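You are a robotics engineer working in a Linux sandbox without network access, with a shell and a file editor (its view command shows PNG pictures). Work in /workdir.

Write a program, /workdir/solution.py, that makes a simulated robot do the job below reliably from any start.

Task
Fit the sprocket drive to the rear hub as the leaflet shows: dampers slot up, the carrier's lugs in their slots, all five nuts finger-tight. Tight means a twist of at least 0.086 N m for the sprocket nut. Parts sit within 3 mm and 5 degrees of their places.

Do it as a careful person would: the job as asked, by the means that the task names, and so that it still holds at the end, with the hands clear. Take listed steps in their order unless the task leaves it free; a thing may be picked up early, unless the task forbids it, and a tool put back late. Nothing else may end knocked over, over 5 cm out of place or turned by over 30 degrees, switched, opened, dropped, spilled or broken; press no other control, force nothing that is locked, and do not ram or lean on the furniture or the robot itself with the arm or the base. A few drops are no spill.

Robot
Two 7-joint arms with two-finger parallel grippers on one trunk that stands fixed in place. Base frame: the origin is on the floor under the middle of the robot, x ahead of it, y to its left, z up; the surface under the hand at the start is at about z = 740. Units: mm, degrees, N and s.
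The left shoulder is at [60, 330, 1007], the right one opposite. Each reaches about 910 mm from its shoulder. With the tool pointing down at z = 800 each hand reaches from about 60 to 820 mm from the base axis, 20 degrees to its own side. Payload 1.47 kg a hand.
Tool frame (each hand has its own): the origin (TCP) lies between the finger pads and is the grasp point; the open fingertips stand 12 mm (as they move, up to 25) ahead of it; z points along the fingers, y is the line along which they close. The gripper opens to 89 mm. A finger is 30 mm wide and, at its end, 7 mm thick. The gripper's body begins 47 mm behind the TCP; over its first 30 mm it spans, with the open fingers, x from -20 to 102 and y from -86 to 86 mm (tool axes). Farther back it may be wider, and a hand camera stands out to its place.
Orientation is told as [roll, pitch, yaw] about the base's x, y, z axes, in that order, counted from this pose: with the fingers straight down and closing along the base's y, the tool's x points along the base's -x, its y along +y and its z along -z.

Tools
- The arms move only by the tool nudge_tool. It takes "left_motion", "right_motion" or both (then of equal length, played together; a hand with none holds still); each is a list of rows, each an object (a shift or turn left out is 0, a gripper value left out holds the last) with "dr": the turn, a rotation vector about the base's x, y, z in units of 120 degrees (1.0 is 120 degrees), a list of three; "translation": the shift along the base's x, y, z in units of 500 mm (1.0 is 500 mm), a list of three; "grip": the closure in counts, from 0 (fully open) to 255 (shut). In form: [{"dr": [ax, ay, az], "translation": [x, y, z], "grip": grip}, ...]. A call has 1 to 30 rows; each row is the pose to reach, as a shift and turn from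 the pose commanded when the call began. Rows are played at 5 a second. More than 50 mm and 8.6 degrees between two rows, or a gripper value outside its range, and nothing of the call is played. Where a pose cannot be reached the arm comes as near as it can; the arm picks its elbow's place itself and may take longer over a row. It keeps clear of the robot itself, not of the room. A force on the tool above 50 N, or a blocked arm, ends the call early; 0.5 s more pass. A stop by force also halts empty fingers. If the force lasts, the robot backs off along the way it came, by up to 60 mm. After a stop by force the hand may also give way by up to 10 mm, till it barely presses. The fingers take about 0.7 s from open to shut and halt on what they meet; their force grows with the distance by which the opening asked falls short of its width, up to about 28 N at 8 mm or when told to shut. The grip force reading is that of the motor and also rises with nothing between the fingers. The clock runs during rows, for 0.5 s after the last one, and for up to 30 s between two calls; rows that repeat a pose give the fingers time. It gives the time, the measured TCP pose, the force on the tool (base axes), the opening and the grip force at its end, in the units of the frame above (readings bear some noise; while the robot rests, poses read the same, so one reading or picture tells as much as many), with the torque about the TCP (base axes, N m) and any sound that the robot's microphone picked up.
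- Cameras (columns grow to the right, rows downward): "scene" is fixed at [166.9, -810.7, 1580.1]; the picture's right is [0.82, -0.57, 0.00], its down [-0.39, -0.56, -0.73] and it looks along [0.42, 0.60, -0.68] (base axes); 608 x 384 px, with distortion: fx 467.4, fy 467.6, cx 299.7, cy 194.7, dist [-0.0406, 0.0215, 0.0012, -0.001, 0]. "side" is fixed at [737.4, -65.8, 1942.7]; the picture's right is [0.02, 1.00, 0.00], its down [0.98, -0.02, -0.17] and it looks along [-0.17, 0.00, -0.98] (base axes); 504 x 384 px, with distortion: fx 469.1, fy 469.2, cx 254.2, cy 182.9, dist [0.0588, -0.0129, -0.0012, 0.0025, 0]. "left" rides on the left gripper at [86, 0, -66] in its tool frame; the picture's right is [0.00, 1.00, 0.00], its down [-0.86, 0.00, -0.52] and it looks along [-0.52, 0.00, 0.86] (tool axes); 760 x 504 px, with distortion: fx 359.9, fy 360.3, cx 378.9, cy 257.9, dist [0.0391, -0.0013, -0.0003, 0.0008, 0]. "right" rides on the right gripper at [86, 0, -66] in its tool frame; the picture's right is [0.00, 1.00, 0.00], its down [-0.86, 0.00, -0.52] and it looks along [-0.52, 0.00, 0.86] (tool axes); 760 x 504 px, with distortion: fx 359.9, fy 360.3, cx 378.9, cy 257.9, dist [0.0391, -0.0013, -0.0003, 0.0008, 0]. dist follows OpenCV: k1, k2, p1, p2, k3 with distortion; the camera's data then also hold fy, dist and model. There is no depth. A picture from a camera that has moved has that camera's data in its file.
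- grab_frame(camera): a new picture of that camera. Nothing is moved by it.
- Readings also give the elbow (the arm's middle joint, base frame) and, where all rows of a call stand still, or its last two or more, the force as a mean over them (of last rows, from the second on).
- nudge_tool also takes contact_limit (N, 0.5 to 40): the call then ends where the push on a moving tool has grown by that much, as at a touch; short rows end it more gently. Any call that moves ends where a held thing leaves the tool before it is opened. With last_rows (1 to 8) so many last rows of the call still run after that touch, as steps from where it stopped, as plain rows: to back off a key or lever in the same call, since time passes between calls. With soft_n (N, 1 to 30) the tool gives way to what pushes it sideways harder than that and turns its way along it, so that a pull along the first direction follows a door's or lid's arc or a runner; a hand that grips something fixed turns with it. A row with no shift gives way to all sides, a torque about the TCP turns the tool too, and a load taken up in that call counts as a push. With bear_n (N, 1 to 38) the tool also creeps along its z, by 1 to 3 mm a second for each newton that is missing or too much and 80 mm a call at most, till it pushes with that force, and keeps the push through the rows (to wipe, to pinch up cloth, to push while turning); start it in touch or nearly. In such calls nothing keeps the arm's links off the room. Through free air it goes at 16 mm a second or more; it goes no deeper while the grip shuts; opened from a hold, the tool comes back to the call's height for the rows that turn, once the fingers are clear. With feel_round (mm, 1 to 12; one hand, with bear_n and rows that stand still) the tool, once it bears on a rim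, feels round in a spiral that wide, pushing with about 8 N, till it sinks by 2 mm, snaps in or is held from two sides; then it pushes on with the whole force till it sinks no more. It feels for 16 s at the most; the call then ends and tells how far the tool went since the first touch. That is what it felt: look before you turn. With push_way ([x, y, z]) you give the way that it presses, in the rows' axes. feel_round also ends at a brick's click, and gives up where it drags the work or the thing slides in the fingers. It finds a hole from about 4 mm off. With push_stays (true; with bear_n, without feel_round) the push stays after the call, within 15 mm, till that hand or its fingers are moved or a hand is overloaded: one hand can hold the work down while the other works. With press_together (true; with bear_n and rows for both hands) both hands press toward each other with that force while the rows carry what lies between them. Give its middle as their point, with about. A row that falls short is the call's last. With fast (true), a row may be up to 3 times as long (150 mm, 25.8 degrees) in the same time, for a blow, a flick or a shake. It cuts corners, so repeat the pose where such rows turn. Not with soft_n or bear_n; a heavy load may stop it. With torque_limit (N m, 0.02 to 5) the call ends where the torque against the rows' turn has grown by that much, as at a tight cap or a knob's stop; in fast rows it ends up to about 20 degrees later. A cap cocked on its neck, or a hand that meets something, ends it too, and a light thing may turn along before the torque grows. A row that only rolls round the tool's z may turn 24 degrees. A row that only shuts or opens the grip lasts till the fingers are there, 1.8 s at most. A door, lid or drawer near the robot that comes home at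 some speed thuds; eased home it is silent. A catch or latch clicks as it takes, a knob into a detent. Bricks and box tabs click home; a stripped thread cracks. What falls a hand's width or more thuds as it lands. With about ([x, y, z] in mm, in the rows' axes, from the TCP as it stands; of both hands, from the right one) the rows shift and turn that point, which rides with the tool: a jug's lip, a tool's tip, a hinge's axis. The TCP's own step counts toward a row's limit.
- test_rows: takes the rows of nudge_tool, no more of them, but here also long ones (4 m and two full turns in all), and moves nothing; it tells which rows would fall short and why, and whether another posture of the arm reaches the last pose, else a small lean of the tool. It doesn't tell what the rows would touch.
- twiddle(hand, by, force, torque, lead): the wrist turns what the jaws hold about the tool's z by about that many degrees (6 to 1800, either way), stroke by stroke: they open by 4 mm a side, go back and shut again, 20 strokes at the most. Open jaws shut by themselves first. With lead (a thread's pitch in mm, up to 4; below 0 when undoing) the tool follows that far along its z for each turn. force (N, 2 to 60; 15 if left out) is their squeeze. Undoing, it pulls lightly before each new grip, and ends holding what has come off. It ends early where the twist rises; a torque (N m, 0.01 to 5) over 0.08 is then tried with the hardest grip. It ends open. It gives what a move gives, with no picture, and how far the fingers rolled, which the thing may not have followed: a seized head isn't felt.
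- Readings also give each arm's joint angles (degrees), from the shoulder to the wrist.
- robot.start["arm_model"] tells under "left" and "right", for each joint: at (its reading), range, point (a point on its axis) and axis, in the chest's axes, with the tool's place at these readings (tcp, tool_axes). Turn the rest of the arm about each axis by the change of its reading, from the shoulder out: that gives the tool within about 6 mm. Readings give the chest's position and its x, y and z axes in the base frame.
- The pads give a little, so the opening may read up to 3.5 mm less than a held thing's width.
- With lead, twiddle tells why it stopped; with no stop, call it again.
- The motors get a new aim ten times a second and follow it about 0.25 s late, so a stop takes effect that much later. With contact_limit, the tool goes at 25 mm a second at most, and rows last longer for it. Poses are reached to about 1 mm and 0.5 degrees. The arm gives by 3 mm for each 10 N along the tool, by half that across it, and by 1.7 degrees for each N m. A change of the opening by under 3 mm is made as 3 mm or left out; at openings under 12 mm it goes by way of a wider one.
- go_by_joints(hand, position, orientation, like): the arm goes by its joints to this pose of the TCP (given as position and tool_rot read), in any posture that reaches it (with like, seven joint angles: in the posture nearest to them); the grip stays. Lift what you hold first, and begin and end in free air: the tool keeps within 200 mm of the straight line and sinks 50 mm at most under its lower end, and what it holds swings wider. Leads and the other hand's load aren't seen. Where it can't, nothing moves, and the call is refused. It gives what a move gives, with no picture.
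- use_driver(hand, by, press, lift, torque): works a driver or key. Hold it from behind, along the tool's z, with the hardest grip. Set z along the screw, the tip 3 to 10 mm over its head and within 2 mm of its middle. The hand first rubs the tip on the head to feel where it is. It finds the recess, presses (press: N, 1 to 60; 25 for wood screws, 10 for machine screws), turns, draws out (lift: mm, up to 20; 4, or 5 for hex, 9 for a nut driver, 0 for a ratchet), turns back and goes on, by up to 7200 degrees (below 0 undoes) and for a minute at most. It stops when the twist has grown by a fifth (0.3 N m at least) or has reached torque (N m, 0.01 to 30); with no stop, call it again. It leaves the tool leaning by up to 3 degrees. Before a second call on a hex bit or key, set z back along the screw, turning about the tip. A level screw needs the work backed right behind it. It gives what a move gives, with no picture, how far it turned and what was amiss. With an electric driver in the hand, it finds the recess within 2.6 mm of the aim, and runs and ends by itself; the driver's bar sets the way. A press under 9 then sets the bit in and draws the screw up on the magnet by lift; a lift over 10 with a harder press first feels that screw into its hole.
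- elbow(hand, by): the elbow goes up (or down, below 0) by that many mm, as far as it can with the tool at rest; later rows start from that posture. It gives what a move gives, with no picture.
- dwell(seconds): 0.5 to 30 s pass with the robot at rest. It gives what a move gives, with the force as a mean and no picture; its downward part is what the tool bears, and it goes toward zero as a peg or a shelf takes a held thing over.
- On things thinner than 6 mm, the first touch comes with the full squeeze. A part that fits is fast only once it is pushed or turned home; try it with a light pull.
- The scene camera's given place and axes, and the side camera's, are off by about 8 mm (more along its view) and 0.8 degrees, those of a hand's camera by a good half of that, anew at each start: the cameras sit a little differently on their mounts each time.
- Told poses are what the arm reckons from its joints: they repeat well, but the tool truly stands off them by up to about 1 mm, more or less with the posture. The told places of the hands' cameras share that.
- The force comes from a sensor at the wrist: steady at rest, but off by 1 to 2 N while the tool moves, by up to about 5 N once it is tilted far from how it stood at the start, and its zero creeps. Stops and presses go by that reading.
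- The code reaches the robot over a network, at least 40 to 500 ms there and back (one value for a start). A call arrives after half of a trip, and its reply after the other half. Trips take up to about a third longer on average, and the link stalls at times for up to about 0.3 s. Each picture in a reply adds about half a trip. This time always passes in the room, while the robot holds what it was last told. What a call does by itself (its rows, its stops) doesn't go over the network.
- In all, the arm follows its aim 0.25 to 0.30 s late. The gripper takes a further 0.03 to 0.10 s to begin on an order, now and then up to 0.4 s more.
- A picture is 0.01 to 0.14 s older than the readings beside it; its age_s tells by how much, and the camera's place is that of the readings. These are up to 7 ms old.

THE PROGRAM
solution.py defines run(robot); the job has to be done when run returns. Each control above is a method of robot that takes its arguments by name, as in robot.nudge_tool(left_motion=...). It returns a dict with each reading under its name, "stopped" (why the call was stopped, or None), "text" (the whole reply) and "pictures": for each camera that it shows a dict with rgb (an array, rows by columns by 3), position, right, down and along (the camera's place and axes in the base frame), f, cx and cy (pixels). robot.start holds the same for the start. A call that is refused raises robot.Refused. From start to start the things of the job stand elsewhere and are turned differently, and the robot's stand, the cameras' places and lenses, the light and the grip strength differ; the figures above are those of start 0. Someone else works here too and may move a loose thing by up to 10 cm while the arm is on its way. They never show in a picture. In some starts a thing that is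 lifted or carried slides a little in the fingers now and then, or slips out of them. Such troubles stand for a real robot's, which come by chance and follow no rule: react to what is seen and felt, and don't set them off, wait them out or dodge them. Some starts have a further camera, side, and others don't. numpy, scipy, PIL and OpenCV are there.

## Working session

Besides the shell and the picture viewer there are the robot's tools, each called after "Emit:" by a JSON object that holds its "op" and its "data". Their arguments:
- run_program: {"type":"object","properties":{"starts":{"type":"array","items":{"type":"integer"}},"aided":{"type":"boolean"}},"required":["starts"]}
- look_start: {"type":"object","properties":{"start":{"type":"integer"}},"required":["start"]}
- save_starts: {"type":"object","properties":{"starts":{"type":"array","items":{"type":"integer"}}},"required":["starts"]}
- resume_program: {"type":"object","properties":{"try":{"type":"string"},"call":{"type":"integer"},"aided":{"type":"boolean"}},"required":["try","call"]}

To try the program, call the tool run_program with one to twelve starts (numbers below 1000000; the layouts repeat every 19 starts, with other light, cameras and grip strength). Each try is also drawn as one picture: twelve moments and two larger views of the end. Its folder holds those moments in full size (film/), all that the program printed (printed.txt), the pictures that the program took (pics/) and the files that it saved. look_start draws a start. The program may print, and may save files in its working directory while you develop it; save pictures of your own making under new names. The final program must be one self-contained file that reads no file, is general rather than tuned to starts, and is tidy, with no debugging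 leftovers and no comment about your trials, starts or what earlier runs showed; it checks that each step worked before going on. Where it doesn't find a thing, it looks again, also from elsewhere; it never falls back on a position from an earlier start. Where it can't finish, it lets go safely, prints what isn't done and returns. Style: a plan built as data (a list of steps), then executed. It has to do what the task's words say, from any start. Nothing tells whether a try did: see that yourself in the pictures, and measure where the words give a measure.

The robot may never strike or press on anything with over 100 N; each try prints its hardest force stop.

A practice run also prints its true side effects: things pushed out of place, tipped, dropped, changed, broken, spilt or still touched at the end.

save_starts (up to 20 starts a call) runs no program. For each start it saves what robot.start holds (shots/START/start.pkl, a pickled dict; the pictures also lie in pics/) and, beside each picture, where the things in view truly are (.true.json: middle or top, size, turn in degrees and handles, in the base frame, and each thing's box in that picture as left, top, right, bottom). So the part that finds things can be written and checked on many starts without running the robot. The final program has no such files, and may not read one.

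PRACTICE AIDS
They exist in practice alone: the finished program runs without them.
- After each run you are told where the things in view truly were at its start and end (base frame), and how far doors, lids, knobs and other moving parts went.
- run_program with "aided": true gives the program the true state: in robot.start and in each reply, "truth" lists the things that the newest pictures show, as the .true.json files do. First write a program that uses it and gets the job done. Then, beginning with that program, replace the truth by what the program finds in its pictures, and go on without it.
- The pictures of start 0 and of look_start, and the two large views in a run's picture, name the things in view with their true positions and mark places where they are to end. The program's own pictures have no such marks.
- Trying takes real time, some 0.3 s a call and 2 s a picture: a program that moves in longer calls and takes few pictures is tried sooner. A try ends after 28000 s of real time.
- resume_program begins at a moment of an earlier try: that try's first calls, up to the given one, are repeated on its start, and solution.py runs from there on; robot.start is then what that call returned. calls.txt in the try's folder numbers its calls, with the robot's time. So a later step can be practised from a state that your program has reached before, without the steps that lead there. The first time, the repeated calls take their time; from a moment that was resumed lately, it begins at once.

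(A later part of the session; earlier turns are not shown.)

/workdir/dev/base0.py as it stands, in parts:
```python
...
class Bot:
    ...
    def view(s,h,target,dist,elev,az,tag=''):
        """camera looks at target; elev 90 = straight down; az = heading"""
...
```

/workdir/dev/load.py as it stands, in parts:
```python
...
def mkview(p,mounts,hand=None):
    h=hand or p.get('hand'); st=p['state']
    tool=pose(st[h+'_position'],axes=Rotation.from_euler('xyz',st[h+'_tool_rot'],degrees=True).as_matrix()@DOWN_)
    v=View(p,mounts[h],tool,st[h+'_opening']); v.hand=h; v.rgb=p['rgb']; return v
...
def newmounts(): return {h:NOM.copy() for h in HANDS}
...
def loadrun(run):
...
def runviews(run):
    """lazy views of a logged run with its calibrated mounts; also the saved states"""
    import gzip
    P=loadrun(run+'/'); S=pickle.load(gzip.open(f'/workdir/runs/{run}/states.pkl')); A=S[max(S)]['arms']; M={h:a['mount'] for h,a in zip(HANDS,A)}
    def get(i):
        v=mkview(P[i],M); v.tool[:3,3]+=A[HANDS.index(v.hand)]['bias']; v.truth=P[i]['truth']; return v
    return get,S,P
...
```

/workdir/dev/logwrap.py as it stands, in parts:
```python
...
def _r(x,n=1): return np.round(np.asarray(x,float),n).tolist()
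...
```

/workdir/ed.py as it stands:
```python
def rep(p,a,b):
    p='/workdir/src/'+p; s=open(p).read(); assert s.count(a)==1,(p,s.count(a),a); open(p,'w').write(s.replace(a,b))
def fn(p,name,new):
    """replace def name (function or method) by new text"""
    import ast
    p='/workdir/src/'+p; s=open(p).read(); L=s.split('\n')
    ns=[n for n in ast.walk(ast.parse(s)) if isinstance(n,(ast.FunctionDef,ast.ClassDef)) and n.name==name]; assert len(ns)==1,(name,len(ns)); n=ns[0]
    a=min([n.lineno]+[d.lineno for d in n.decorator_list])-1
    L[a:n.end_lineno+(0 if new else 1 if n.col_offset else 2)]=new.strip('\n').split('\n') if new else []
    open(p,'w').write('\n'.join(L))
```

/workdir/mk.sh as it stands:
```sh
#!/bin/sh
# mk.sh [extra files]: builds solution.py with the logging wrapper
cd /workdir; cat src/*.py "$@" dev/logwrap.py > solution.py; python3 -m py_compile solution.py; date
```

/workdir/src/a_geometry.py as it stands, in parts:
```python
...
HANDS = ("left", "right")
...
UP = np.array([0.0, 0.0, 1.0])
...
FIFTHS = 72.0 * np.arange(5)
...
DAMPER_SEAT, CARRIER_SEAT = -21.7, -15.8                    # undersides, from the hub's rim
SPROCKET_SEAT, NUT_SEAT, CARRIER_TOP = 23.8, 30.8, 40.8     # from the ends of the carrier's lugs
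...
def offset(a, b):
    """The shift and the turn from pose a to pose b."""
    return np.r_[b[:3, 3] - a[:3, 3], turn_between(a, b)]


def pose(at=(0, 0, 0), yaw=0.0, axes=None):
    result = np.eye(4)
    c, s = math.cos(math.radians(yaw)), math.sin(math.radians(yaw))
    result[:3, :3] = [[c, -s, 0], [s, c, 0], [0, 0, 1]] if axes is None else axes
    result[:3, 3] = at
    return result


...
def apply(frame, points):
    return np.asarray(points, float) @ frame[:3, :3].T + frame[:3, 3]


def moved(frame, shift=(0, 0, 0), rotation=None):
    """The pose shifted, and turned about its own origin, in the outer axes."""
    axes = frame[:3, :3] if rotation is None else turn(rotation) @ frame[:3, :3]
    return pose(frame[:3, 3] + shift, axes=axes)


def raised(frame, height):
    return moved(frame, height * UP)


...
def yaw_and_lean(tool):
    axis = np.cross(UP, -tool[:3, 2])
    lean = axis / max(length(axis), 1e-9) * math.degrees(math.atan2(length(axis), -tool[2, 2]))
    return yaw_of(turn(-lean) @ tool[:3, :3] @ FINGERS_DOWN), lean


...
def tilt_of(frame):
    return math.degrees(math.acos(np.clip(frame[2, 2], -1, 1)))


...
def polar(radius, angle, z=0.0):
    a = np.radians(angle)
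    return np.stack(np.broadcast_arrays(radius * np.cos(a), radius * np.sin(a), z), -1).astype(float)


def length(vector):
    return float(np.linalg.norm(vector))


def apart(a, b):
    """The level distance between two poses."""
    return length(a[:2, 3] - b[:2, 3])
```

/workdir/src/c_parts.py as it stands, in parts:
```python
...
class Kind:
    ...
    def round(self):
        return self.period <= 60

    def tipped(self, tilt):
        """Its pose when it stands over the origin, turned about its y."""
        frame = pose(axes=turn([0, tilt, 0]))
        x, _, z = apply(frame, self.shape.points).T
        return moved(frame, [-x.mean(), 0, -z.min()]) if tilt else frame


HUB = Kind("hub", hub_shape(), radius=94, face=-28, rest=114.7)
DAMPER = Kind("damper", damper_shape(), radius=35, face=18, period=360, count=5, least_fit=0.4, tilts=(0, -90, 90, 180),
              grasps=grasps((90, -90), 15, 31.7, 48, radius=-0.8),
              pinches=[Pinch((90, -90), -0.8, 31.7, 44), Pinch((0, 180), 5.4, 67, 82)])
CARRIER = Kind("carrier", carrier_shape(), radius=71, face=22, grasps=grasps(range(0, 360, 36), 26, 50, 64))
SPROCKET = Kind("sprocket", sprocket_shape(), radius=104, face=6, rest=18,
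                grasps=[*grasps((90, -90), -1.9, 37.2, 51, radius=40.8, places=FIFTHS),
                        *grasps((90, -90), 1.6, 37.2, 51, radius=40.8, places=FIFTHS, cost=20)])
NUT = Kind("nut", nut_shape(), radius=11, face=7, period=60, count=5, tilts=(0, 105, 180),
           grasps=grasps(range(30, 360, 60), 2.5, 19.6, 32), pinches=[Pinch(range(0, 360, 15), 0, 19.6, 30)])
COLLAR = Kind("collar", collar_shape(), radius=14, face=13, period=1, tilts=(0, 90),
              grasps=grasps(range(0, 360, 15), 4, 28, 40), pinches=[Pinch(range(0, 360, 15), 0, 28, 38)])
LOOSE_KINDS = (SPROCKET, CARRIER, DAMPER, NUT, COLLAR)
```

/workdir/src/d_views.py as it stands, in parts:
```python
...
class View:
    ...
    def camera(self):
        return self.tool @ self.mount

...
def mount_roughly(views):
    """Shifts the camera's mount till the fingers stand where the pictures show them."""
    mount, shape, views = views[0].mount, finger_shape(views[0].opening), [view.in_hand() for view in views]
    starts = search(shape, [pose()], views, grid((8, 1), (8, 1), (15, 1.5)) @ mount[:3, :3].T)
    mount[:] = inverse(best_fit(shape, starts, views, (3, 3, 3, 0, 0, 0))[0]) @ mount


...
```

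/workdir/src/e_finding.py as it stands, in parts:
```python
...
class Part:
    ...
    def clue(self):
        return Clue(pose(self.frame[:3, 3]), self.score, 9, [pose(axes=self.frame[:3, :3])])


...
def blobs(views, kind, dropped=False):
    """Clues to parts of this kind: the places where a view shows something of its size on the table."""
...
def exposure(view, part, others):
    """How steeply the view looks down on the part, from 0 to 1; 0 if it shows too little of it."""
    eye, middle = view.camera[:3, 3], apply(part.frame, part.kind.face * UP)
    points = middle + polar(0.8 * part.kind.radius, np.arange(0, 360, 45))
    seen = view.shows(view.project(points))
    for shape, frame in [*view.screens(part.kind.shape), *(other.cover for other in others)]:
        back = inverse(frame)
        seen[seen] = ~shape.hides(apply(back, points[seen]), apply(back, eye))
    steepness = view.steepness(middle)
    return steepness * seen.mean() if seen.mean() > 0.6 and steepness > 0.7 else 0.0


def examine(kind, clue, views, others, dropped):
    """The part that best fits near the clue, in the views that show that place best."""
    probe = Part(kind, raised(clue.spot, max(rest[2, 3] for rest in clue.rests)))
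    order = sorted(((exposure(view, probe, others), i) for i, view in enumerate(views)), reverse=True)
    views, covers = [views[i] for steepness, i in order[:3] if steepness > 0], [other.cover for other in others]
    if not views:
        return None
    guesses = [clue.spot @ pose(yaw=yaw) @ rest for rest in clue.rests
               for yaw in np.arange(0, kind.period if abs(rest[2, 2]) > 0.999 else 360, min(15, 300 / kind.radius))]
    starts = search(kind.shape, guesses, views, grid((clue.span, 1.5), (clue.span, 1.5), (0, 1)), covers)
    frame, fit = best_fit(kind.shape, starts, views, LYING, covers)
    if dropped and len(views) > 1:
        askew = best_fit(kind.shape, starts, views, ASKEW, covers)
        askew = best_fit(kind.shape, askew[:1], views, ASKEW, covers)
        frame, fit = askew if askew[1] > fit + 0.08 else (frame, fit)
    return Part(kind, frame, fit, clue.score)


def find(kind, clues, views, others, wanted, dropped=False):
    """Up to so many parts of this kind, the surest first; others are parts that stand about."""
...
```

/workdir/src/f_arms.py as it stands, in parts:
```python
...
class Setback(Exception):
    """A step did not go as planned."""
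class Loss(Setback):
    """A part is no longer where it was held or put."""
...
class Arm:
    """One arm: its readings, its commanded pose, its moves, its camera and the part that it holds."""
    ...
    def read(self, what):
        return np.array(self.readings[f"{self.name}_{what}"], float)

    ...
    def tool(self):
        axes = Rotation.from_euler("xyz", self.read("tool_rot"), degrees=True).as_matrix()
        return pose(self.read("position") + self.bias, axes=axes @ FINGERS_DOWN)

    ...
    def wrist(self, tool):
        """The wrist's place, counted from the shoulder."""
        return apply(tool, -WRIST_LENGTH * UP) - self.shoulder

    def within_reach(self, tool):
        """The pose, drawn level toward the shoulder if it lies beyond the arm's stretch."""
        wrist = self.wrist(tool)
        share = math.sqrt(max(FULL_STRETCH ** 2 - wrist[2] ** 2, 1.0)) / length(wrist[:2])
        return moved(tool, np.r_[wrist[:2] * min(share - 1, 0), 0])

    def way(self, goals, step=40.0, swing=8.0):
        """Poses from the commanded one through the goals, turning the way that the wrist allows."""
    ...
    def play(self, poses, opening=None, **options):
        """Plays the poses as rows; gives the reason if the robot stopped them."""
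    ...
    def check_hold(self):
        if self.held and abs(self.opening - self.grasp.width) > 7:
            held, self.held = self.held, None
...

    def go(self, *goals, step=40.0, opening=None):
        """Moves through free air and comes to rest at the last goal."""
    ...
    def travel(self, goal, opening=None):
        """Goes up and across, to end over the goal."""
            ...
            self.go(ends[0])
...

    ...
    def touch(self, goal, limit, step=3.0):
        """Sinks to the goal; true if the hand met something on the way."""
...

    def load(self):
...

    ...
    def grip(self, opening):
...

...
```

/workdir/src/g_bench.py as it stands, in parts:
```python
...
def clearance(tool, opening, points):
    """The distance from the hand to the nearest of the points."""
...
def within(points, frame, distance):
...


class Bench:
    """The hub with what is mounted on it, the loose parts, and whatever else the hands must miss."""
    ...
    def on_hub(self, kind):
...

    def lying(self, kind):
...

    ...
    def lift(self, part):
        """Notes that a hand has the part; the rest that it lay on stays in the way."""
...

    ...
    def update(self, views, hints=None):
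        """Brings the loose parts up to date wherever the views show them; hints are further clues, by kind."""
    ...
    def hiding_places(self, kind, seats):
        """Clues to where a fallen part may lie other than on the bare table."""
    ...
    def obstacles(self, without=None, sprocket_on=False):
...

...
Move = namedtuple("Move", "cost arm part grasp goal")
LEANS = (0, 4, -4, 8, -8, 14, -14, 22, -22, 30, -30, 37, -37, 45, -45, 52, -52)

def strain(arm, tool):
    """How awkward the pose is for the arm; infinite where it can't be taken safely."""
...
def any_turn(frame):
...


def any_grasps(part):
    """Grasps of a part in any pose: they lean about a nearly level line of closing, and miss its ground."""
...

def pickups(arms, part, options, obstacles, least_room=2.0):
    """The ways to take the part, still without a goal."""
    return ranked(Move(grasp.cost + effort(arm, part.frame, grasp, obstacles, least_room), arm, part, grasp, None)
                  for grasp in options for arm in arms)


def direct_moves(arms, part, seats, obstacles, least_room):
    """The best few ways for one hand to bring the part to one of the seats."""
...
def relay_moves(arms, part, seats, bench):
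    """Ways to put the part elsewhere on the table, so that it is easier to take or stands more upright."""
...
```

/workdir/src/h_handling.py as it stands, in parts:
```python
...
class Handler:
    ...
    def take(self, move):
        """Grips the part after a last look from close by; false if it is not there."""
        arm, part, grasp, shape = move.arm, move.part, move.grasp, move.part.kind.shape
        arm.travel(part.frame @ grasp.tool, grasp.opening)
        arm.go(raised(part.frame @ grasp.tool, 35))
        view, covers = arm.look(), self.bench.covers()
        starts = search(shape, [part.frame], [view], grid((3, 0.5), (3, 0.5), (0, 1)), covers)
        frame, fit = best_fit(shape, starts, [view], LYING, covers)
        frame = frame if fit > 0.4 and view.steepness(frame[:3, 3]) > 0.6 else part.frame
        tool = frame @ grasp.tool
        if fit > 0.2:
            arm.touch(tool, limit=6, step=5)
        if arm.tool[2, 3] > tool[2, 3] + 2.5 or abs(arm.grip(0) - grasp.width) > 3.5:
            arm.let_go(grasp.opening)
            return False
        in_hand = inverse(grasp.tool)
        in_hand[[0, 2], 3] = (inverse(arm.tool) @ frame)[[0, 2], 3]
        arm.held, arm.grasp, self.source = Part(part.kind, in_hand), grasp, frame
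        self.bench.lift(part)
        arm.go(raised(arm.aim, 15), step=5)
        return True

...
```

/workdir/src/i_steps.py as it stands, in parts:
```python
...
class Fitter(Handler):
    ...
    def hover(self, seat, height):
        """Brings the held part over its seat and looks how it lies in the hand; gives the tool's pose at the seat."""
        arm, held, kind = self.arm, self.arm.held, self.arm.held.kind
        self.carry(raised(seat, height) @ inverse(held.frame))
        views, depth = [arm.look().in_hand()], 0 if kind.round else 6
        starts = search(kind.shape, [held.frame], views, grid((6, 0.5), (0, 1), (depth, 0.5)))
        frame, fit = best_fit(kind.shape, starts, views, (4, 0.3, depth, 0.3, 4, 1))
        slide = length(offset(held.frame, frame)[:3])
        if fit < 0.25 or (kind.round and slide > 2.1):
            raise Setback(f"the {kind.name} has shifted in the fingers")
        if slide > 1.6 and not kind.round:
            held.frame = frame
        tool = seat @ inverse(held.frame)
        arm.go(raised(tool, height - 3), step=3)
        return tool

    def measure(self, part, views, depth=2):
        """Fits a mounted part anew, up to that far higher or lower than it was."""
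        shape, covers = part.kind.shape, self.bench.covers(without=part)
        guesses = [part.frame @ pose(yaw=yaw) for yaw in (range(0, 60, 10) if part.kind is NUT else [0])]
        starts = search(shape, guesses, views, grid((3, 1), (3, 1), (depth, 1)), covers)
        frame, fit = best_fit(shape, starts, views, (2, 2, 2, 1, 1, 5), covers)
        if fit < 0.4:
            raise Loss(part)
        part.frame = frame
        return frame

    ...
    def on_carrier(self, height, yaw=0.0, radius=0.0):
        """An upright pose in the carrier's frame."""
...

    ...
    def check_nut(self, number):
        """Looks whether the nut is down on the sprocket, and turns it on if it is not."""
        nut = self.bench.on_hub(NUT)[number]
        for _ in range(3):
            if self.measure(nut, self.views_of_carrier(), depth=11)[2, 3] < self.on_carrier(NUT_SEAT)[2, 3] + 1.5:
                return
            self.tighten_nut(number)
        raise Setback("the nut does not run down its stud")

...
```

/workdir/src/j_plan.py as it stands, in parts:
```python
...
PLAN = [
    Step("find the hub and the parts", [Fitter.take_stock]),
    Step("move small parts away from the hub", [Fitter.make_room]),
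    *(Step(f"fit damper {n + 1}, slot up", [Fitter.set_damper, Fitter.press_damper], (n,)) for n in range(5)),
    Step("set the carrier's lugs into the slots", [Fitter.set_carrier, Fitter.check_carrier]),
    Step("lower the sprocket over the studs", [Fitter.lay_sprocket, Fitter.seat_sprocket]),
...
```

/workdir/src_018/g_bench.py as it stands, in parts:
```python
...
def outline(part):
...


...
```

```bash
cd /workdir && cat > e.py <<'EOF'
from ed import *
rep('i_steps.py','''        slide = length(offset(held.frame, frame)[:3])
        if fit < 0.25 or (kind.round and slide > 2.1):
            raise Setback(f"the {kind.name} has shifted in the fingers")
        if slide > 1.6 and not kind.round:
''','''        if kind is DAMPER:      # black rubber looks a little smaller than it is, and so farther off
            frame = moved(frame, [1.1, 0, -0.8])
        slid = length(offset(held.frame, frame)[:3]) > 2.2
        if fit < 0.25 or (slid and kind is NUT):
            raise Setback(f"the {kind.name} has shifted in the fingers")
        if slid:
''')
rep('i_steps.py','''        if fit < 0.4:
            raise Loss(part)''','''        if fit < (NUT.least_fit if part.kind is NUT else 0.4):
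            raise Loss(part)''')
rep('i_steps.py','self.on_carrier(NUT_SEAT)[2, 3] + 1.5','self.on_carrier(NUT_SEAT)[2, 3] + 2')
EOF
python3 e.py
cat > dev/t21.py <<'EOF'
# Bench() on the first survey of logged runs, against the saved truth; then the planner
from load import *
import sys,time,json
def fake(s):
    st=pickle.load(open(f'../shots/{s%19}/start.pkl','rb'))
    return [Arm(None,h,st) for h in HANDS]
def ds(m):
    if m is None: return 'NONE'
    T=m.part.frame@m.grasp.tool
    return f"{m.arm.name[0]}{m.cost:.0f}"+(f"st{length(m.arm.wrist(T)):.0f}" if length(m.arm.wrist(T))>680 else "")+(f"lean{length(yaw_and_lean(T)[1]):.0f}" if T[2,2]>-.999 else '')
def first(run):
    P=loadrun(run+'/')[:12]; M=newmounts(); V=[mkview(p,M) for p in P]
    for h in HANDS: mount_roughly([v for v in V if v.hand==h][1:5])
    return V,list({(t['name'],tuple(t['centre'])):t for p in P for t in p['truth'] or []}.values())
if __name__=='__main__':
  for run in sys.argv[1:]:
    s=int(run[9:]); V,th=first(run); arms=fake(s); t0=time.time()
    hub=find(HUB,blobs(V,HUB),V,[],1)
    if not hub: print(run,'NO HUB'); continue
    b=Bench(hub[0].frame,V); t1=time.time()
    out=f"{s} hub {hub[0].fit:.2f} "+''.join(str(len(b.lying(k))) for k in LOOSE_KINDS)
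    for p in b.loose:
        if th and min(length(p.frame[:2,3]-t['centre'][:2]) for t in th if t['name'].endswith(p.kind.name))>5: out+=f' FALSE({p.kind.name}{p.frame[:2,3].round()} {p.fit:.2f})'
    H=b.hub
    S={DAMPER:[H@pose(yaw=36+y)@pose([47.5,0,-22]) for y in FIFTHS],CARRIER:[H@pose([0,0,-16],36+y) for y in FIFTHS],SPROCKET:[H@pose([0,0,25],36+y) for y in FIFTHS],NUT:any_turn(raised(H,20)),COLLAR:any_turn(raised(H,25))}
    for p in b.lying(COLLAR)+b.lying(NUT):
        later=b.obstacles(p,True)
        if apart(p.frame,H)<220 and not direct_moves(arms,p,S[NUT],later[later[:,2]>785],10):
            m=next(relay_moves(arms,p,S[NUT],b),None); out+=f" [early {p.kind.name} r{apart(p.frame,H):.0f} {ds(m)}]"
            if m: p.frame=m.goal
    for k in S:
        out+=' '+k.name[:3]+':'
        for p in b.lying(k):
            m=direct_moves(arms,p,S[k],b.obstacles(p),10) or direct_moves(arms,p,S[k],b.obstacles(p),4)
            if m:
                m=m[0]; out+=' '+ds(m) if m.cost>14 else '.'
                if k is DAMPER: S[k]=[x for x in S[k] if x is not m.goal]
            else: m=next(relay_moves(arms,p,S[k],b),None); out+=f" RELAY({ds(m)} {m.goal[:2,3] if m else p.frame[:2,3].round()})"
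            b.lift(p)
            if k.big: b.mounted.append(Part(k,raised(S[k][0],-17*(k is SPROCKET))))
    print(out,f"{t1-t0:.0f}s {time.time()-t1:.0f}s",flush=True)
EOF
cd dev; export OMP_NUM_THREADS=1; (timeout 560 python3 t21.py $(cd ../runs; ls -d 013_start*) > /tmp/o1 2>&1 &  timeout 560 python3 t21.py $(cd ../runs; ls -d 018_start*) > /tmp/o2 2>&1; wait); cat /tmp/o1 /tmp/o2
```

```text
0 hub 0.62 11551 FALSE(carrier[625.  72.] 0.66) FALSE(damper[553. 332.] 0.76) FALSE(damper[543. 254.] 0.76) [early collar r122 NONE] [early nut r146 r14] [early nut r148 r14] dam:. l15. r16st689 RELAY(l16 [430.  60.]) car:. spr:. nut: r15.... col: RELAY(NONE [ 721. -158.]) 38s 5s
1 hub 0.63 11551 FALSE(carrier[561. 301.] 0.78) FALSE(damper[348. 396.] 0.74) FALSE(damper[741. 443.] 0.70) dam:.... RELAY(l13st693 [400. 330.]) car:. spr:. nut:..... col:. 38s 1s
10 hub 0.71 11551 dam:.... l15st710 car:. spr:. nut:..... col:. 31s 0s
11 hub 0.78 11551 dam:..... car:. spr:. nut:..... col:. 18s 0s
12 hub 0.66 11551 [early nut r150 l16] [early nut r174 l18] dam:..... car:. spr:. nut:..... col: RELAY(l18lean22 [340. 330.]) 50s 4s
2 hub 0.66 11551 [early collar r167 l12] [early nut r171 l13] dam:.... RELAY(l15lean8 [340. 450.]) car:. spr:. nut:..... col:. 44s 4s
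3 hub 0.65 11551 [early collar r150 r15st709lean8] dam: l15.. r14. car:. spr:. nut:... r15st706. col:. 44s 1s
5 hub 0.65 11551 FALSE(nut[350. 407.] 0.86) [early collar r163 r12] dam: l16.... car:. spr:. nut:..... col:. 38s 4s
6 hub 0.64 11551 FALSE(damper[570. 316.] 0.84) [early nut r162 l15] [early nut r154 l17] dam:..... car:. spr:. nut:..... col:. 37s 2s
7 hub 0.68 11551 [early nut r162 l14] [early nut r144 l13] dam:. l17... car:. spr:. nut:. l17st707... col:. 29s 2s
8 hub 0.74 11551 FALSE(nut[333. 602.] 0.97) [early nut r175 l13] [early nut r160 l15] [early nut r151 l15] dam:.. l16. RELAY(r16 [ 310. -150.]) car:. spr:. nut:..... col:. 23s 4s
9 hub 0.70 11551 FALSE(sprocket[ 492. -309.] 0.88) FALSE(nut[589. 390.] 1.00) FALSE(nut[349. 345.] 0.96) FALSE(nut[ 582. -104.] 0.68) dam:. l15. l18 RELAY(l13 [370. 420.]) car:. spr:. nut:... r14. col:. 46s 1s
38 hub 0.66 11551 [early collar r121 r16st704lean4] [early nut r147 r15] [early nut r148 r13] [early nut r170 r14] dam: l15 r16st693 RELAY(l19 [ 430. -120.]) RELAY(l20 [ 430. -120.]). car:. spr:. nut:..... col:. 37s 5s
40 hub 0.70 11551 [early collar r166 l13] [early nut r170 l13] dam:.... RELAY(l15lean8 [340. 450.]) car:. spr:. nut:..... col:. 30s 4s
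42 hub 0.65 11551 FALSE(nut[426. 446.] 0.82) dam:... l17. car:. spr:. nut:..... col:. 39s 0s
44 hub 0.64 11551 [early nut r149 l16] [early nut r162 l17] dam:.... RELAY(l15 [340. 360.]) car:. spr:. nut:..... col:. 35s 3s
46 hub 0.68 11551 [early nut r148 l13] [early nut r161 l15] dam:.. r19.. car:. spr:. nut: r16.... col:. 26s 2s
47 hub 0.59 11551 FALSE(damper[374. 349.] 0.84) FALSE(damper[281. 402.] 0.83) FALSE(collar[271. 256.] 0.74) [early nut r166 r12] dam:.... RELAY(l13 [370. 420.]) car:. spr:. nut:..... col:. 30s 2s
48 hub 0.64 11551 dam:.... l15st711 car:. spr:. nut:..... col:. 28s 0s
49 hub 0.66 11551 FALSE(nut[477. 514.] 0.99) dam:.. l17. r18 car:. spr:. nut:..... col:. 37s 0s
51 hub 0.67 11551 [early nut r162 l15] [early nut r146 l17] dam:..... car:. spr:. nut:..... col:. 42s 2s
52 hub 0.69 11551 [early nut r164 l13] [early nut r143 l16] dam:.... l16st709 car:. spr:. nut:. r14... col:. 41s 2s
53 hub 0.60 11551 [early collar r157 l13lean4] dam:... RELAY(r18lean4 [280. -60.]). car:. spr:. nut:..... col:. 37s 4s
54 hub 0.67 11551 FALSE(nut[396. 367.] 0.90) [early collar r126 l16lean4] [early nut r166 r12] dam: l16.. RELAY(l13 [340. 420.]). car:. spr:. nut:..... col:. 39s 5s
```

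```bash
cd /workdir && sed -i 's/radius=94, face=-28, rest=114.7)/radius=94, face=-28, rest=114.7, least_fit=0.45)/' src/c_parts.py; cd dev; cat > a.py <<'EOF'
from t21 import *
for run in ('013_start0','018_start38'):
    V,th=first(run); arms=fake(0)
    hub=find(HUB,blobs(V,HUB),V,[],1); b=Bench(hub[0].frame,V); p=b.lying(COLLAR)[0]
    print(run,b.hub[:3,3].round(1),p.frame[:3,3].round(1),[(t['centre'],t['size'],t['yaw']) for t in th if t['name']=='leaflet'],[a.shoulder for a in arms])
    L=b.fixtures[0]; n=within(L,p.frame,200); print('leaflet near',[ (z,n[abs(n[:,2]-z)<8][:,0].min()) for z in (750,800,850,900)])
    O=np.vstack([*b.fixtures[1:],b.mounted[0].outline]); R=[]
    for g in any_grasps(p):
        T=p.frame@g.tool
        for a in arms:
            if strain(a,T)<math.inf:
                rh=min(clearance(a.within_reach(raised(T,l)),g.opening,O) for l in (0,40,80,120))
                if rh>0: R.append((round(min(rh,clearance(T,g.opening,n)),1),round(rh,1),round(clearance(T,g.opening,n),1),a.name,round(yaw_and_lean(T)[0]),round(length(yaw_and_lean(T)[1])),round(length(a.wrist(T))),g.tool[:3,3].round().tolist(),round(g.cost,1)))
    for r in sorted(R,reverse=True)[:6]: print(r)
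    pickle.dump((b.hub,p.frame,b.fixtures),open(f'/tmp/{run}.pkl','wb'))
EOF
OMP_NUM_THREADS=1 python3 a.py
```

```text
013_start0 [ 599.1 -149.5  854.7] [ 721.  -157.6  740. ] [([904.0, -182.0, 873.0], [420.0, 193.0, 265.0], -80.0)] [array([  59.9,  330. , 1007.1]), array([  59.9, -330. , 1007.1])]
leaflet near [(750, np.float64(774.0)), (800, np.float64(804.0)), (850, np.float64(828.0)), (900, np.float64(852.0))]
(2.0, 2.0, 5.6, 'right', 150, 4, 701, [5.0, -3.0, 34.0], np.float64(10.5))
(1.8, 4.1, 1.8, 'right', 150, 4, 704, [8.0, -5.0, 33.0], np.float64(11.0))
(1.6, 1.6, 5.3, 'right', 150, 4, 701, [5.0, -3.0, 31.0], np.float64(7.6))
(1.6, 1.6, 1.8, 'right', 150, 4, 703, [8.0, -5.0, 31.0], np.float64(8.1))
(1.2, 1.6, 1.2, 'right', 180, 4, 695, [-6.0, 0.0, 34.0], np.float64(11.0))
(1.2, 1.6, 1.2, 'right', 180, 4, 695, [-6.0, 0.0, 32.0], np.float64(8.1))
018_start38 [ 601.3 -150.9  854.7] [ 721.8 -161.   740. ] [([904.0, -182.0, 873.0], [420.0, 193.0, 265.0], -80.0)] [array([  59.9,  330. , 1007.1]), array([  59.9, -330. , 1007.1])]
leaflet near [(750, np.float64(780.0)), (800, np.float64(804.0)), (850, np.float64(828.0)), (900, np.float64(852.0))]
(4.0, 4.0, 7.5, 'right', 150, 4, 704, [8.0, -5.0, 33.0], np.float64(11.0))
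(2.3, 4.2, 2.3, 'right', -180, 4, 699, [-2.0, 0.0, 34.0], np.float64(10.5))
(2.3, 2.4, 2.3, 'right', -180, 4, 699, [-2.0, 0.0, 32.0], np.float64(7.6))
(2.1, 2.2, 2.1, 'right', 165, 4, 701, [2.0, -0.0, 34.0], np.float64(10.0))
(2.1, 2.2, 2.1, 'right', 165, 4, 701, [2.0, -0.0, 31.0], np.float64(7.1))
(1.6, 1.6, 5.8, 'right', 150, 4, 703, [8.0, -5.0, 31.0], np.float64(8.1))
```

```bash
cd /workdir && cat > e.py <<'EOF'
from ed import *
rep('g_bench.py','LEANS = (0, 4, -4, 8, -8, 14, -14, 22, -22, 30, -30, 37, -37, 45, -45, 52, -52)','LEANS = sorted({side * lean for side in (1, -1) for lean in (0, 2, 4, 6, 9, 14, 22, 30, 37, 45, 52)})')
rep('g_bench.py','def pickups(arms, part, options, obstacles, least_room=2.0):','def pickups(arms, part, options, obstacles, least_room=0.5):')
rep('h_handling.py','''        arm.travel(part.frame @ grasp.tool, grasp.opening)
        arm.go(raised(part.frame @ grasp.tool, 35))
''','''        tool = part.frame @ grasp.tool
        arm.travel(tool, grasp.opening)
        if clearance(tool, grasp.opening, self.bench.obstacles(part)) < 10 and arm.touch(raised(tool, 35), 8, step=5):
            raise Setback(f"something is in the way to the {part.kind.name}")
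        arm.go(raised(tool, 35))
''')
EOF
python3 e.py; cd dev; cat > t22.py <<'EOF'
# planner on tumbled parts
from t21 import *
import gzip
def restore(run,key=None):
    S=pickle.load(gzip.open(f'../runs/{run}/states.pkl')); d=S[key if key is not None else max(S)]['bench']
    b=Bench.__new__(Bench); b.__dict__.update(d); b.mounted,b.loose=([Part(KINDS[n],T) for n,T in d[k]] for k in('mounted','loose'))
    b.dropped={KINDS[k]:v for k,v in d.get('dropped',{}).items()}; b.astray={KINDS[k] for k in d.get('astray',())}; return b
if __name__=='__main__':
  run=sys.argv[1]; arms=fake(int(run[9:])); rng=np.random.default_rng(int(run[9:]))
  for K,tilt,key in [(DAMPER,180,8),(DAMPER,90,8),(DAMPER,-90,8),(DAMPER,0,8),(COLLAR,90,20),(COLLAR,0,20),(NUT,105,19),(NUT,180,19),(NUT,0,19)]:
    out=f'{K.name} {tilt}:'
    for trial in range(4):
        b=restore(run,key); H=b.hub
        seats=[H@pose(yaw=36+y)@pose([47.5,0,-22]) for y in FIFTHS[:2]] if K is DAMPER else any_turn(raised(H,25))
        while True:
            r=[135,160,220,300][trial]; T=pose(H[:3,3]*[1,1,0]+polar(r,rng.uniform(0,360),740),rng.uniform(0,360))@K.tipped(tilt); p=Part(K,T)
            if T[0,3]>260 and T[0,3]<H[0,3]+150 and not len(within(b.obstacles(),T,K.radius)): break
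        b.loose.append(p); t0=time.time()
        m=(direct_moves(arms,p,seats,b.obstacles(p),4) or [next(relay_moves(arms,p,seats,b),None)])[0]
        out+=f" | r{r} "+(f"{ds(m)} w{m.grasp.width:.0f}->t{tilt_of(m.goal):.0f} lean{length(yaw_and_lean(m.goal@m.grasp.tool)[1]):.0f} drop{Part(K,m.goal).outline[:,2].min()-740:.0f}" if m else f'NONE {T[:2,3].round()}')+f" {time.time()-t0:.0f}s"
    print(out,flush=True)
EOF
export OMP_NUM_THREADS=1; (timeout 560 python3 t22.py 018_start40 > /tmp/o1 2>&1 &  timeout 560 python3 t22.py 018_start48 > /tmp/o2 2>&1; wait); cat /tmp/o1 /tmp/o2
```

```text
damper 180: | r135 l12lean30 w32->t180 lean30 drop0 1s | r160 l19lean22 w67->t102 lean56 drop0 1s | r220 l19lean22 w67->t102 lean56 drop0 1s | r300 l13lean45 w67->t102 lean33 drop0 1s
damper 90: | r135 NONE [463.  17.] 0s | r160 r30lean6 w67->t40 lean56 drop4 0s | r220 l22lean22 w67->t30 lean38 drop0 0s | r300 l27lean4 w67->t30 lean56 drop0 0s
damper -90: | r135 l4 w67->t90 lean0 drop0 0s | r160 l23lean37 w67->t15 lean38 drop0 0s | r220 l26lean4 w67->t30 lean56 drop0 1s | r300 r29lean22 w67->t15 lean53 drop0 1s
damper 0: | r135 l14lean6 w67->t0 lean6 drop0 1s | r160 l19lean22 w32->t0 lean22 drop0 1s | r220 l11 w32->t0 lean0 drop93 0s | r300 l9 w32->t0 lean0 drop93 0s
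collar 90: | r135 l13lean22 w28->t90 lean22 drop0 1s | r160 l13lean22 w28->t90 lean22 drop0 1s | r220 l27lean22 w28->t15 lean53 drop0 1s | r300 l27lean22 w28->t15 lean53 drop0 1s
collar 0: | r135 l16lean14 w28->t0 lean14 drop0 2s | r160 l15lean4 w28->t0 lean4 drop0 3s | r220 l12 w28->t0 lean0 drop0 3s | r300 l9 w28->t0 lean0 drop140 0s
nut 105: | r135 NONE [543.  23.] 0s | r160 l16lean52 w20->t40 lean13 drop0 1s | r220 l26lean9 w20->t40 lean56 drop0 1s | r300 l26lean9 w20->t40 lean56 drop0 1s
nut 180: | r135 r10lean22 w20->t180 lean22 drop0 1s | r160 l7 w20->t180 lean0 drop0 1s | r220 r18lean9 w20->t117 lean54 drop5 2s | r300 l7 w20->t180 lean0 drop0 1s
nut 0: | r135 NONE [621.  89.] 1s | r160 l14 w20->t0 lean0 drop0 1s | r220 l9 w20->t0 lean0 drop140 0s | r300 r11 w20->t0 lean0 drop140 0s
damper 180: | r135 l19st704lean22 w67->t102 lean56 drop0 1s | r160 l16lean30 w67->t102 lean48 drop0 1s | r220 r23lean22 w67->t102 lean56 drop0 2s | r300 l18lean37 w67->t90 lean53 drop0 1s
damper 90: | r135 NONE [689.  66.] 0s | r160 l4 w67->t90 lean0 drop0 0s | r220 l27lean4 w67->t30 lean56 drop0 1s | r300 r29lean4 w67->t30 lean56 drop0 1s
damper -90: | r135 l11st708lean14 w67->t90 lean14 drop0 0s | r160 l26lean6 w67->t30 lean54 drop0 1s | r220 l27lean4 w67->t30 lean56 drop0 1s | r300 r29lean4 w67->t30 lean56 drop0 1s
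damper 0: | r135 l17 w32->t0 lean0 drop92 0s | r160 l14 w32->t0 lean0 drop92 0s | r220 l11 w32->t0 lean0 drop92 0s | r300 l9 w32->t0 lean0 drop92 0s
collar 90: | r135 l16lean45 w28->t90 lean45 drop0 1s | r160 l26lean22 w28->t15 lean53 drop0 1s | r220 r27lean4 w28->t30 lean56 drop0 1s | r300 r27lean4 w28->t30 lean56 drop0 1s
collar 0: | r135 l16lean14 w28->t0 lean14 drop0 4s | r160 r15lean6 w28->t0 lean6 drop0 3s | r220 l8 w28->t0 lean0 drop139 0s | r300 r9 w28->t0 lean0 drop139 0s
nut 105: | r135 r32lean52 w20->t105 lean52 drop0 0s | r160 l27lean9 w20->t40 lean56 drop0 1s | r220 l27lean9 w20->t40 lean56 drop0 1s | r300 NONE [ 485. -247.] 0s
nut 180: | r135 NONE [613. 169.] 1s | r160 l17 w20->t180 lean0 drop0 1s | r220 l6 w20->t180 lean0 drop0 1s | r300 r17 w20->t180 lean0 drop0 1s
nut 0: | r135 NONE [672.  -6.] 1s | r160 r17st702lean14 w20->t0 lean14 drop0 1s | r220 r9 w20->t0 lean0 drop139 0s | r300 l10 w20->t0 lean0 drop139 0s
```

```bash
cd /workdir/dev; python3 - <<'EOF'
s=open('t22.py').read()
a=s.index("        m=(direct_moves"); b=s.index("    print(out,flush")
s=s[:a]+'''        out+=f" | r{r}"
        for n in range(6):
            if direct_moves(arms,p,seats,b.obstacles(p),4): out+=' ok'; break
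            m=next(relay_moves(arms,p,seats,b),None)
            if not m: out+=f' NONE{(p.frame[:2,3]-H[:2,3]).round()}'; break
            out+=f" {m.arm.name[0]}{tilt_of(m.goal):.0f}"
            y=m.goal[:3,1]; t=min(K.tilts,key=lambda t:length(K.tipped(t)[2,:3]-m.goal[2,:3]))
            p.frame=pose([*m.goal[:2,3],740],math.degrees(math.atan2(y[1],y[0]))-90)@K.tipped(t)
'''+s[b:]
s=s.replace("[135,160,220,300]","[140,160,220,300]")
open('t22.py','w').write(s)
EOF
export OMP_NUM_THREADS=1; (timeout 560 python3 t22.py 018_start40 > /tmp/o1 2>&1 &  timeout 560 python3 t22.py 018_start48 > /tmp/o2 2>&1; wait); cat /tmp/o1 /tmp/o2
```

```text
damper 180: | r140 l180 l102 l30 ok | r160 r102 r30 ok | r220 l102 l40 ok | r300 r102 r15 ok
damper 90: | r140 l90 l40 ok | r160 r40 ok | r220 l30 ok | r300 l40 ok
damper -90: | r140 r90 r30 ok | r160 l90 l40 ok | r220 l15 ok | r300 l30 ok
damper 0: | r140 ok | r160 ok | r220 ok | r300 ok
collar 90: | r140 l15 ok | r160 l90 r15 ok | r220 l15 ok | r300 l15 ok
collar 0: | r140 l0 ok | r160 l0 ok | r220 ok | r300 ok
nut 105: | r140 r40 ok | r160 l40 ok | r220 l40 ok | r300 l40 ok
nut 180: | r140 l180 r117 r40 ok | r160 l180 l117 r40 ok | r220 l180 r117 r40 ok | r300 l117 r40 ok
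nut 0: | r140 NONE[-110.  -87.] | r160 l0 ok | r220 ok | r300 ok
damper 180: | r140 l102 l15 ok | r160 l102 l30 ok | r220 r102 l0 ok | r300 l90 l0 ok
damper 90: | r140 NONE[  5. 132.] | r160 r40 ok | r220 r40 ok | r300 r40 ok
damper -90: | r140 r40 ok | r160 l30 ok | r220 l30 ok | r300 r30 ok
damper 0: | r140 ok | r160 ok | r220 ok | r300 ok
collar 90: | r140 NONE[-136.   47.] | r160 l15 ok | r220 r30 ok | r300 r30 ok
collar 0: | r140 l0 ok | r160 r0 ok | r220 ok | r300 ok
nut 105: | r140 r105 r40 ok | r160 l40 ok | r220 l40 ok | r300 NONE[ -64. -298.]
nut 180: | r140 l180 r117 l40 ok | r160 l180 l117 l40 ok | r220 l180 r117 l40 ok | r300 r180 r180 r117 r40 ok
nut 0: | r140 r0 ok | r160 r0 ok | r220 ok | r300 ok
```

```bash
cd /workdir/dev; cat > t23.py <<'EOF'
from t22 import *
for run in sys.argv[1:]:
    get,S,P=runviews(run); b=restore(run); n=len(P)
    V=[get(i) for i in range(n-12,n)]
    th=list({tuple(t['centre']):t for v in V for t in v.truth if 'damper' in t['name']}.values())
    print(run,'mounted',len(b.on_hub(DAMPER)),'truth',[(t['centre'],t['tilt']) for t in th])
    b.loose=[p for p in b.loose if p.kind is not DAMPER]; b.dropped[DAMPER]=b.hub
    d=lambda:[(p.outline.mean(0).round().tolist(),round(tilt_of(p.frame)),round(p.fit,2),round(p.certainty,2)) for p in b.lying(DAMPER)]
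    t0=time.time(); b.update(V); print('  plain',d(),round(time.time()-t0))
    pockets=[b.hub@pose(yaw=36+y)@pose([47.5,0,DAMPER_SEAT]) for y in FIFTHS]; empty=[p for p in pockets if all(apart(p,q.frame)>20 for q in b.on_hub(DAMPER))]
    H=b.hiding_places(DAMPER,empty); R=[]
    t0=time.time()
    for c in H:
        p=examine(DAMPER,c,V,b.mounted+[q for q in b.loose],True)
        if p: R.append((round(p.fit,2),p.outline.mean(0).round().tolist(),round(tilt_of(p.frame))))
    print('  hints',len(H),sorted(R,reverse=True)[:6],round(time.time()-t0),flush=True)
EOF
export OMP_NUM_THREADS=1; (timeout 560 python3 t23.py 018_start46 018_start49 > /tmp/o1 2>&1 &  timeout 560 python3 t23.py 018_start38 > /tmp/o2 2>&1; wait); cat /tmp/o1 /tmp/o2
```

```text
018_start46 mounted 3 truth [([478.0, 238.0, 844.0], 0), ([378.0, 269.0, 768.0], 73), ([451.0, 152.0, 844.0], 1), ([405.0, 184.0, 844.0], 0), ([257.0, 602.0, 751.0], 0)]
  plain [([256.0, 602.0, 749.0], 0, 0.63, np.float32(0.13))] 6
  hints 38 [(0.95, [364.0, 164.0, 750.0], 105), (0.82, [360.0, 209.0, 769.0], 90), (0.76, [351.0, 208.0, 754.0], 102), (0.73, [480.0, 238.0, 850.0], 6), (0.69, [451.0, 153.0, 849.0], 12), (0.65, [515.0, 154.0, 774.0], 101)] 90
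018_start49 mounted 4 truth [([528.0, 189.0, 844.0], 0), ([472.0, 188.0, 844.0], 0), ([455.0, 135.0, 844.0], 0), ([388.0, 395.0, 756.0], 90), ([501.0, 102.0, 844.0], 0)]
  plain [([388.0, 395.0, 756.0], 90, 0.71, 0.31)] 7
  hints 37 [(0.77, [422.0, 157.0, 760.0], 161), (0.74, [463.0, 143.0, 864.0], 0), (0.68, [479.0, 191.0, 864.0], 0), (0.65, [480.0, 192.0, 865.0], 180), (0.65, [438.0, 194.0, 763.0], 180), (0.63, [505.0, 113.0, 864.0], 0)] 82
018_start38 mounted 2 truth [([447.0, 242.0, 751.0], 0), ([600.0, -197.0, 844.0], 0), ([572.0, -112.0, 844.0], 0), ([551.0, 337.0, 751.0], 0), ([541.0, 259.0, 751.0], 0), ([555.0, -164.0, 857.0], 27), ([554.0, -164.0, 883.0], 20), ([554.0, -164.0, 857.0], 26), ([518.0, 188.0, 777.0], 30), ([554.0, -164.0, 856.0], 23), ([515.0, 197.0, 751.0], 0), ([556.0, -166.0, 881.0], 16), ([433.0, -421.0, 771.0], 22), ([437.0, -418.0, 751.0], 0)]
  plain [([551.0, 338.0, 750.0], 1, 0.87, 0.47), ([446.0, 241.0, 749.0], 0, 0.86, 0.46), ([437.0, -419.0, 749.0], 0, 0.77, 0.37)] 6
  hints 39 [(0.79, [712.0, -141.0, 756.0], 90), (0.65, [534.0, -197.0, 768.0], 90), (0.61, [513.0, -180.0, 759.0], 82), (0.56, [556.0, -241.0, 768.0], 90), (0.53, [564.0, -105.0, 865.0], 180), (0.48, [517.0, -202.0, 756.0], 90)] 16
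```

```bash
cd /workdir && cat > e.py <<'EOF'
from ed import *
rep('e_finding.py','''    return Part(kind, frame, fit, clue.score)
''','''    part = Part(kind, frame, fit, clue.score)
    return part if any(exposure(view, part, others) for view in views) else None
''')
rep('e_finding.py','''    eye, middle = view.camera[:3, 3], apply(part.frame, part.kind.face * UP)
''','''    eye, middle = view.camera[:3, 3], apply(part.frame, part.kind.face * UP)
''')
EOF
python3 e.py; cat > dev/inject.py <<'EOF'

# dev only: lets parts fall during carries
INJECT={'damper':.5}; STEPS=7; MOST=5
_rng=np.random.default_rng(); _n=[0]
_go0=Arm.go
def _go(s,*goals,step=40.,opening=None):
    if _sys._getframe(1).f_code.co_name=='carry' and goals[-1][2,3]>870 and _n[0]<MOST and _rng.random()<INJECT.get(s.held.kind.name,0):
        _n[0]+=1; way=s.way(goals,step); k=int(len(way)*_rng.uniform(.45,1.05))
        s.play(way[:max(0,k-2)]); s.check_hold(); s.play(way[max(0,k-2):k+1] or way[-1:],s.grasp.width+12); s.play([s.aim]*3); s.grip(0)
        print('  ~ bench p INJECT',s.held.kind.name,k,len(way),_r((s.tool@s.held.frame)[:3,3],0)); s.check_hold(); goals=goals[-1:]
    return _go0(s,*goals,step=step,opening=opening)
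Arm.go=_go
PLAN[:]=PLAN[:STEPS]+PLAN[-1:]
EOF
./mk.sh; for d in runs/018_start*; do grep -h "^Could" $d/printed.txt | grep -o "the [a-z]* slipped\|the [a-z]* got away\|the [a-z]* left" ; done | sort | uniq -c
```

```text
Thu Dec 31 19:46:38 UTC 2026
```

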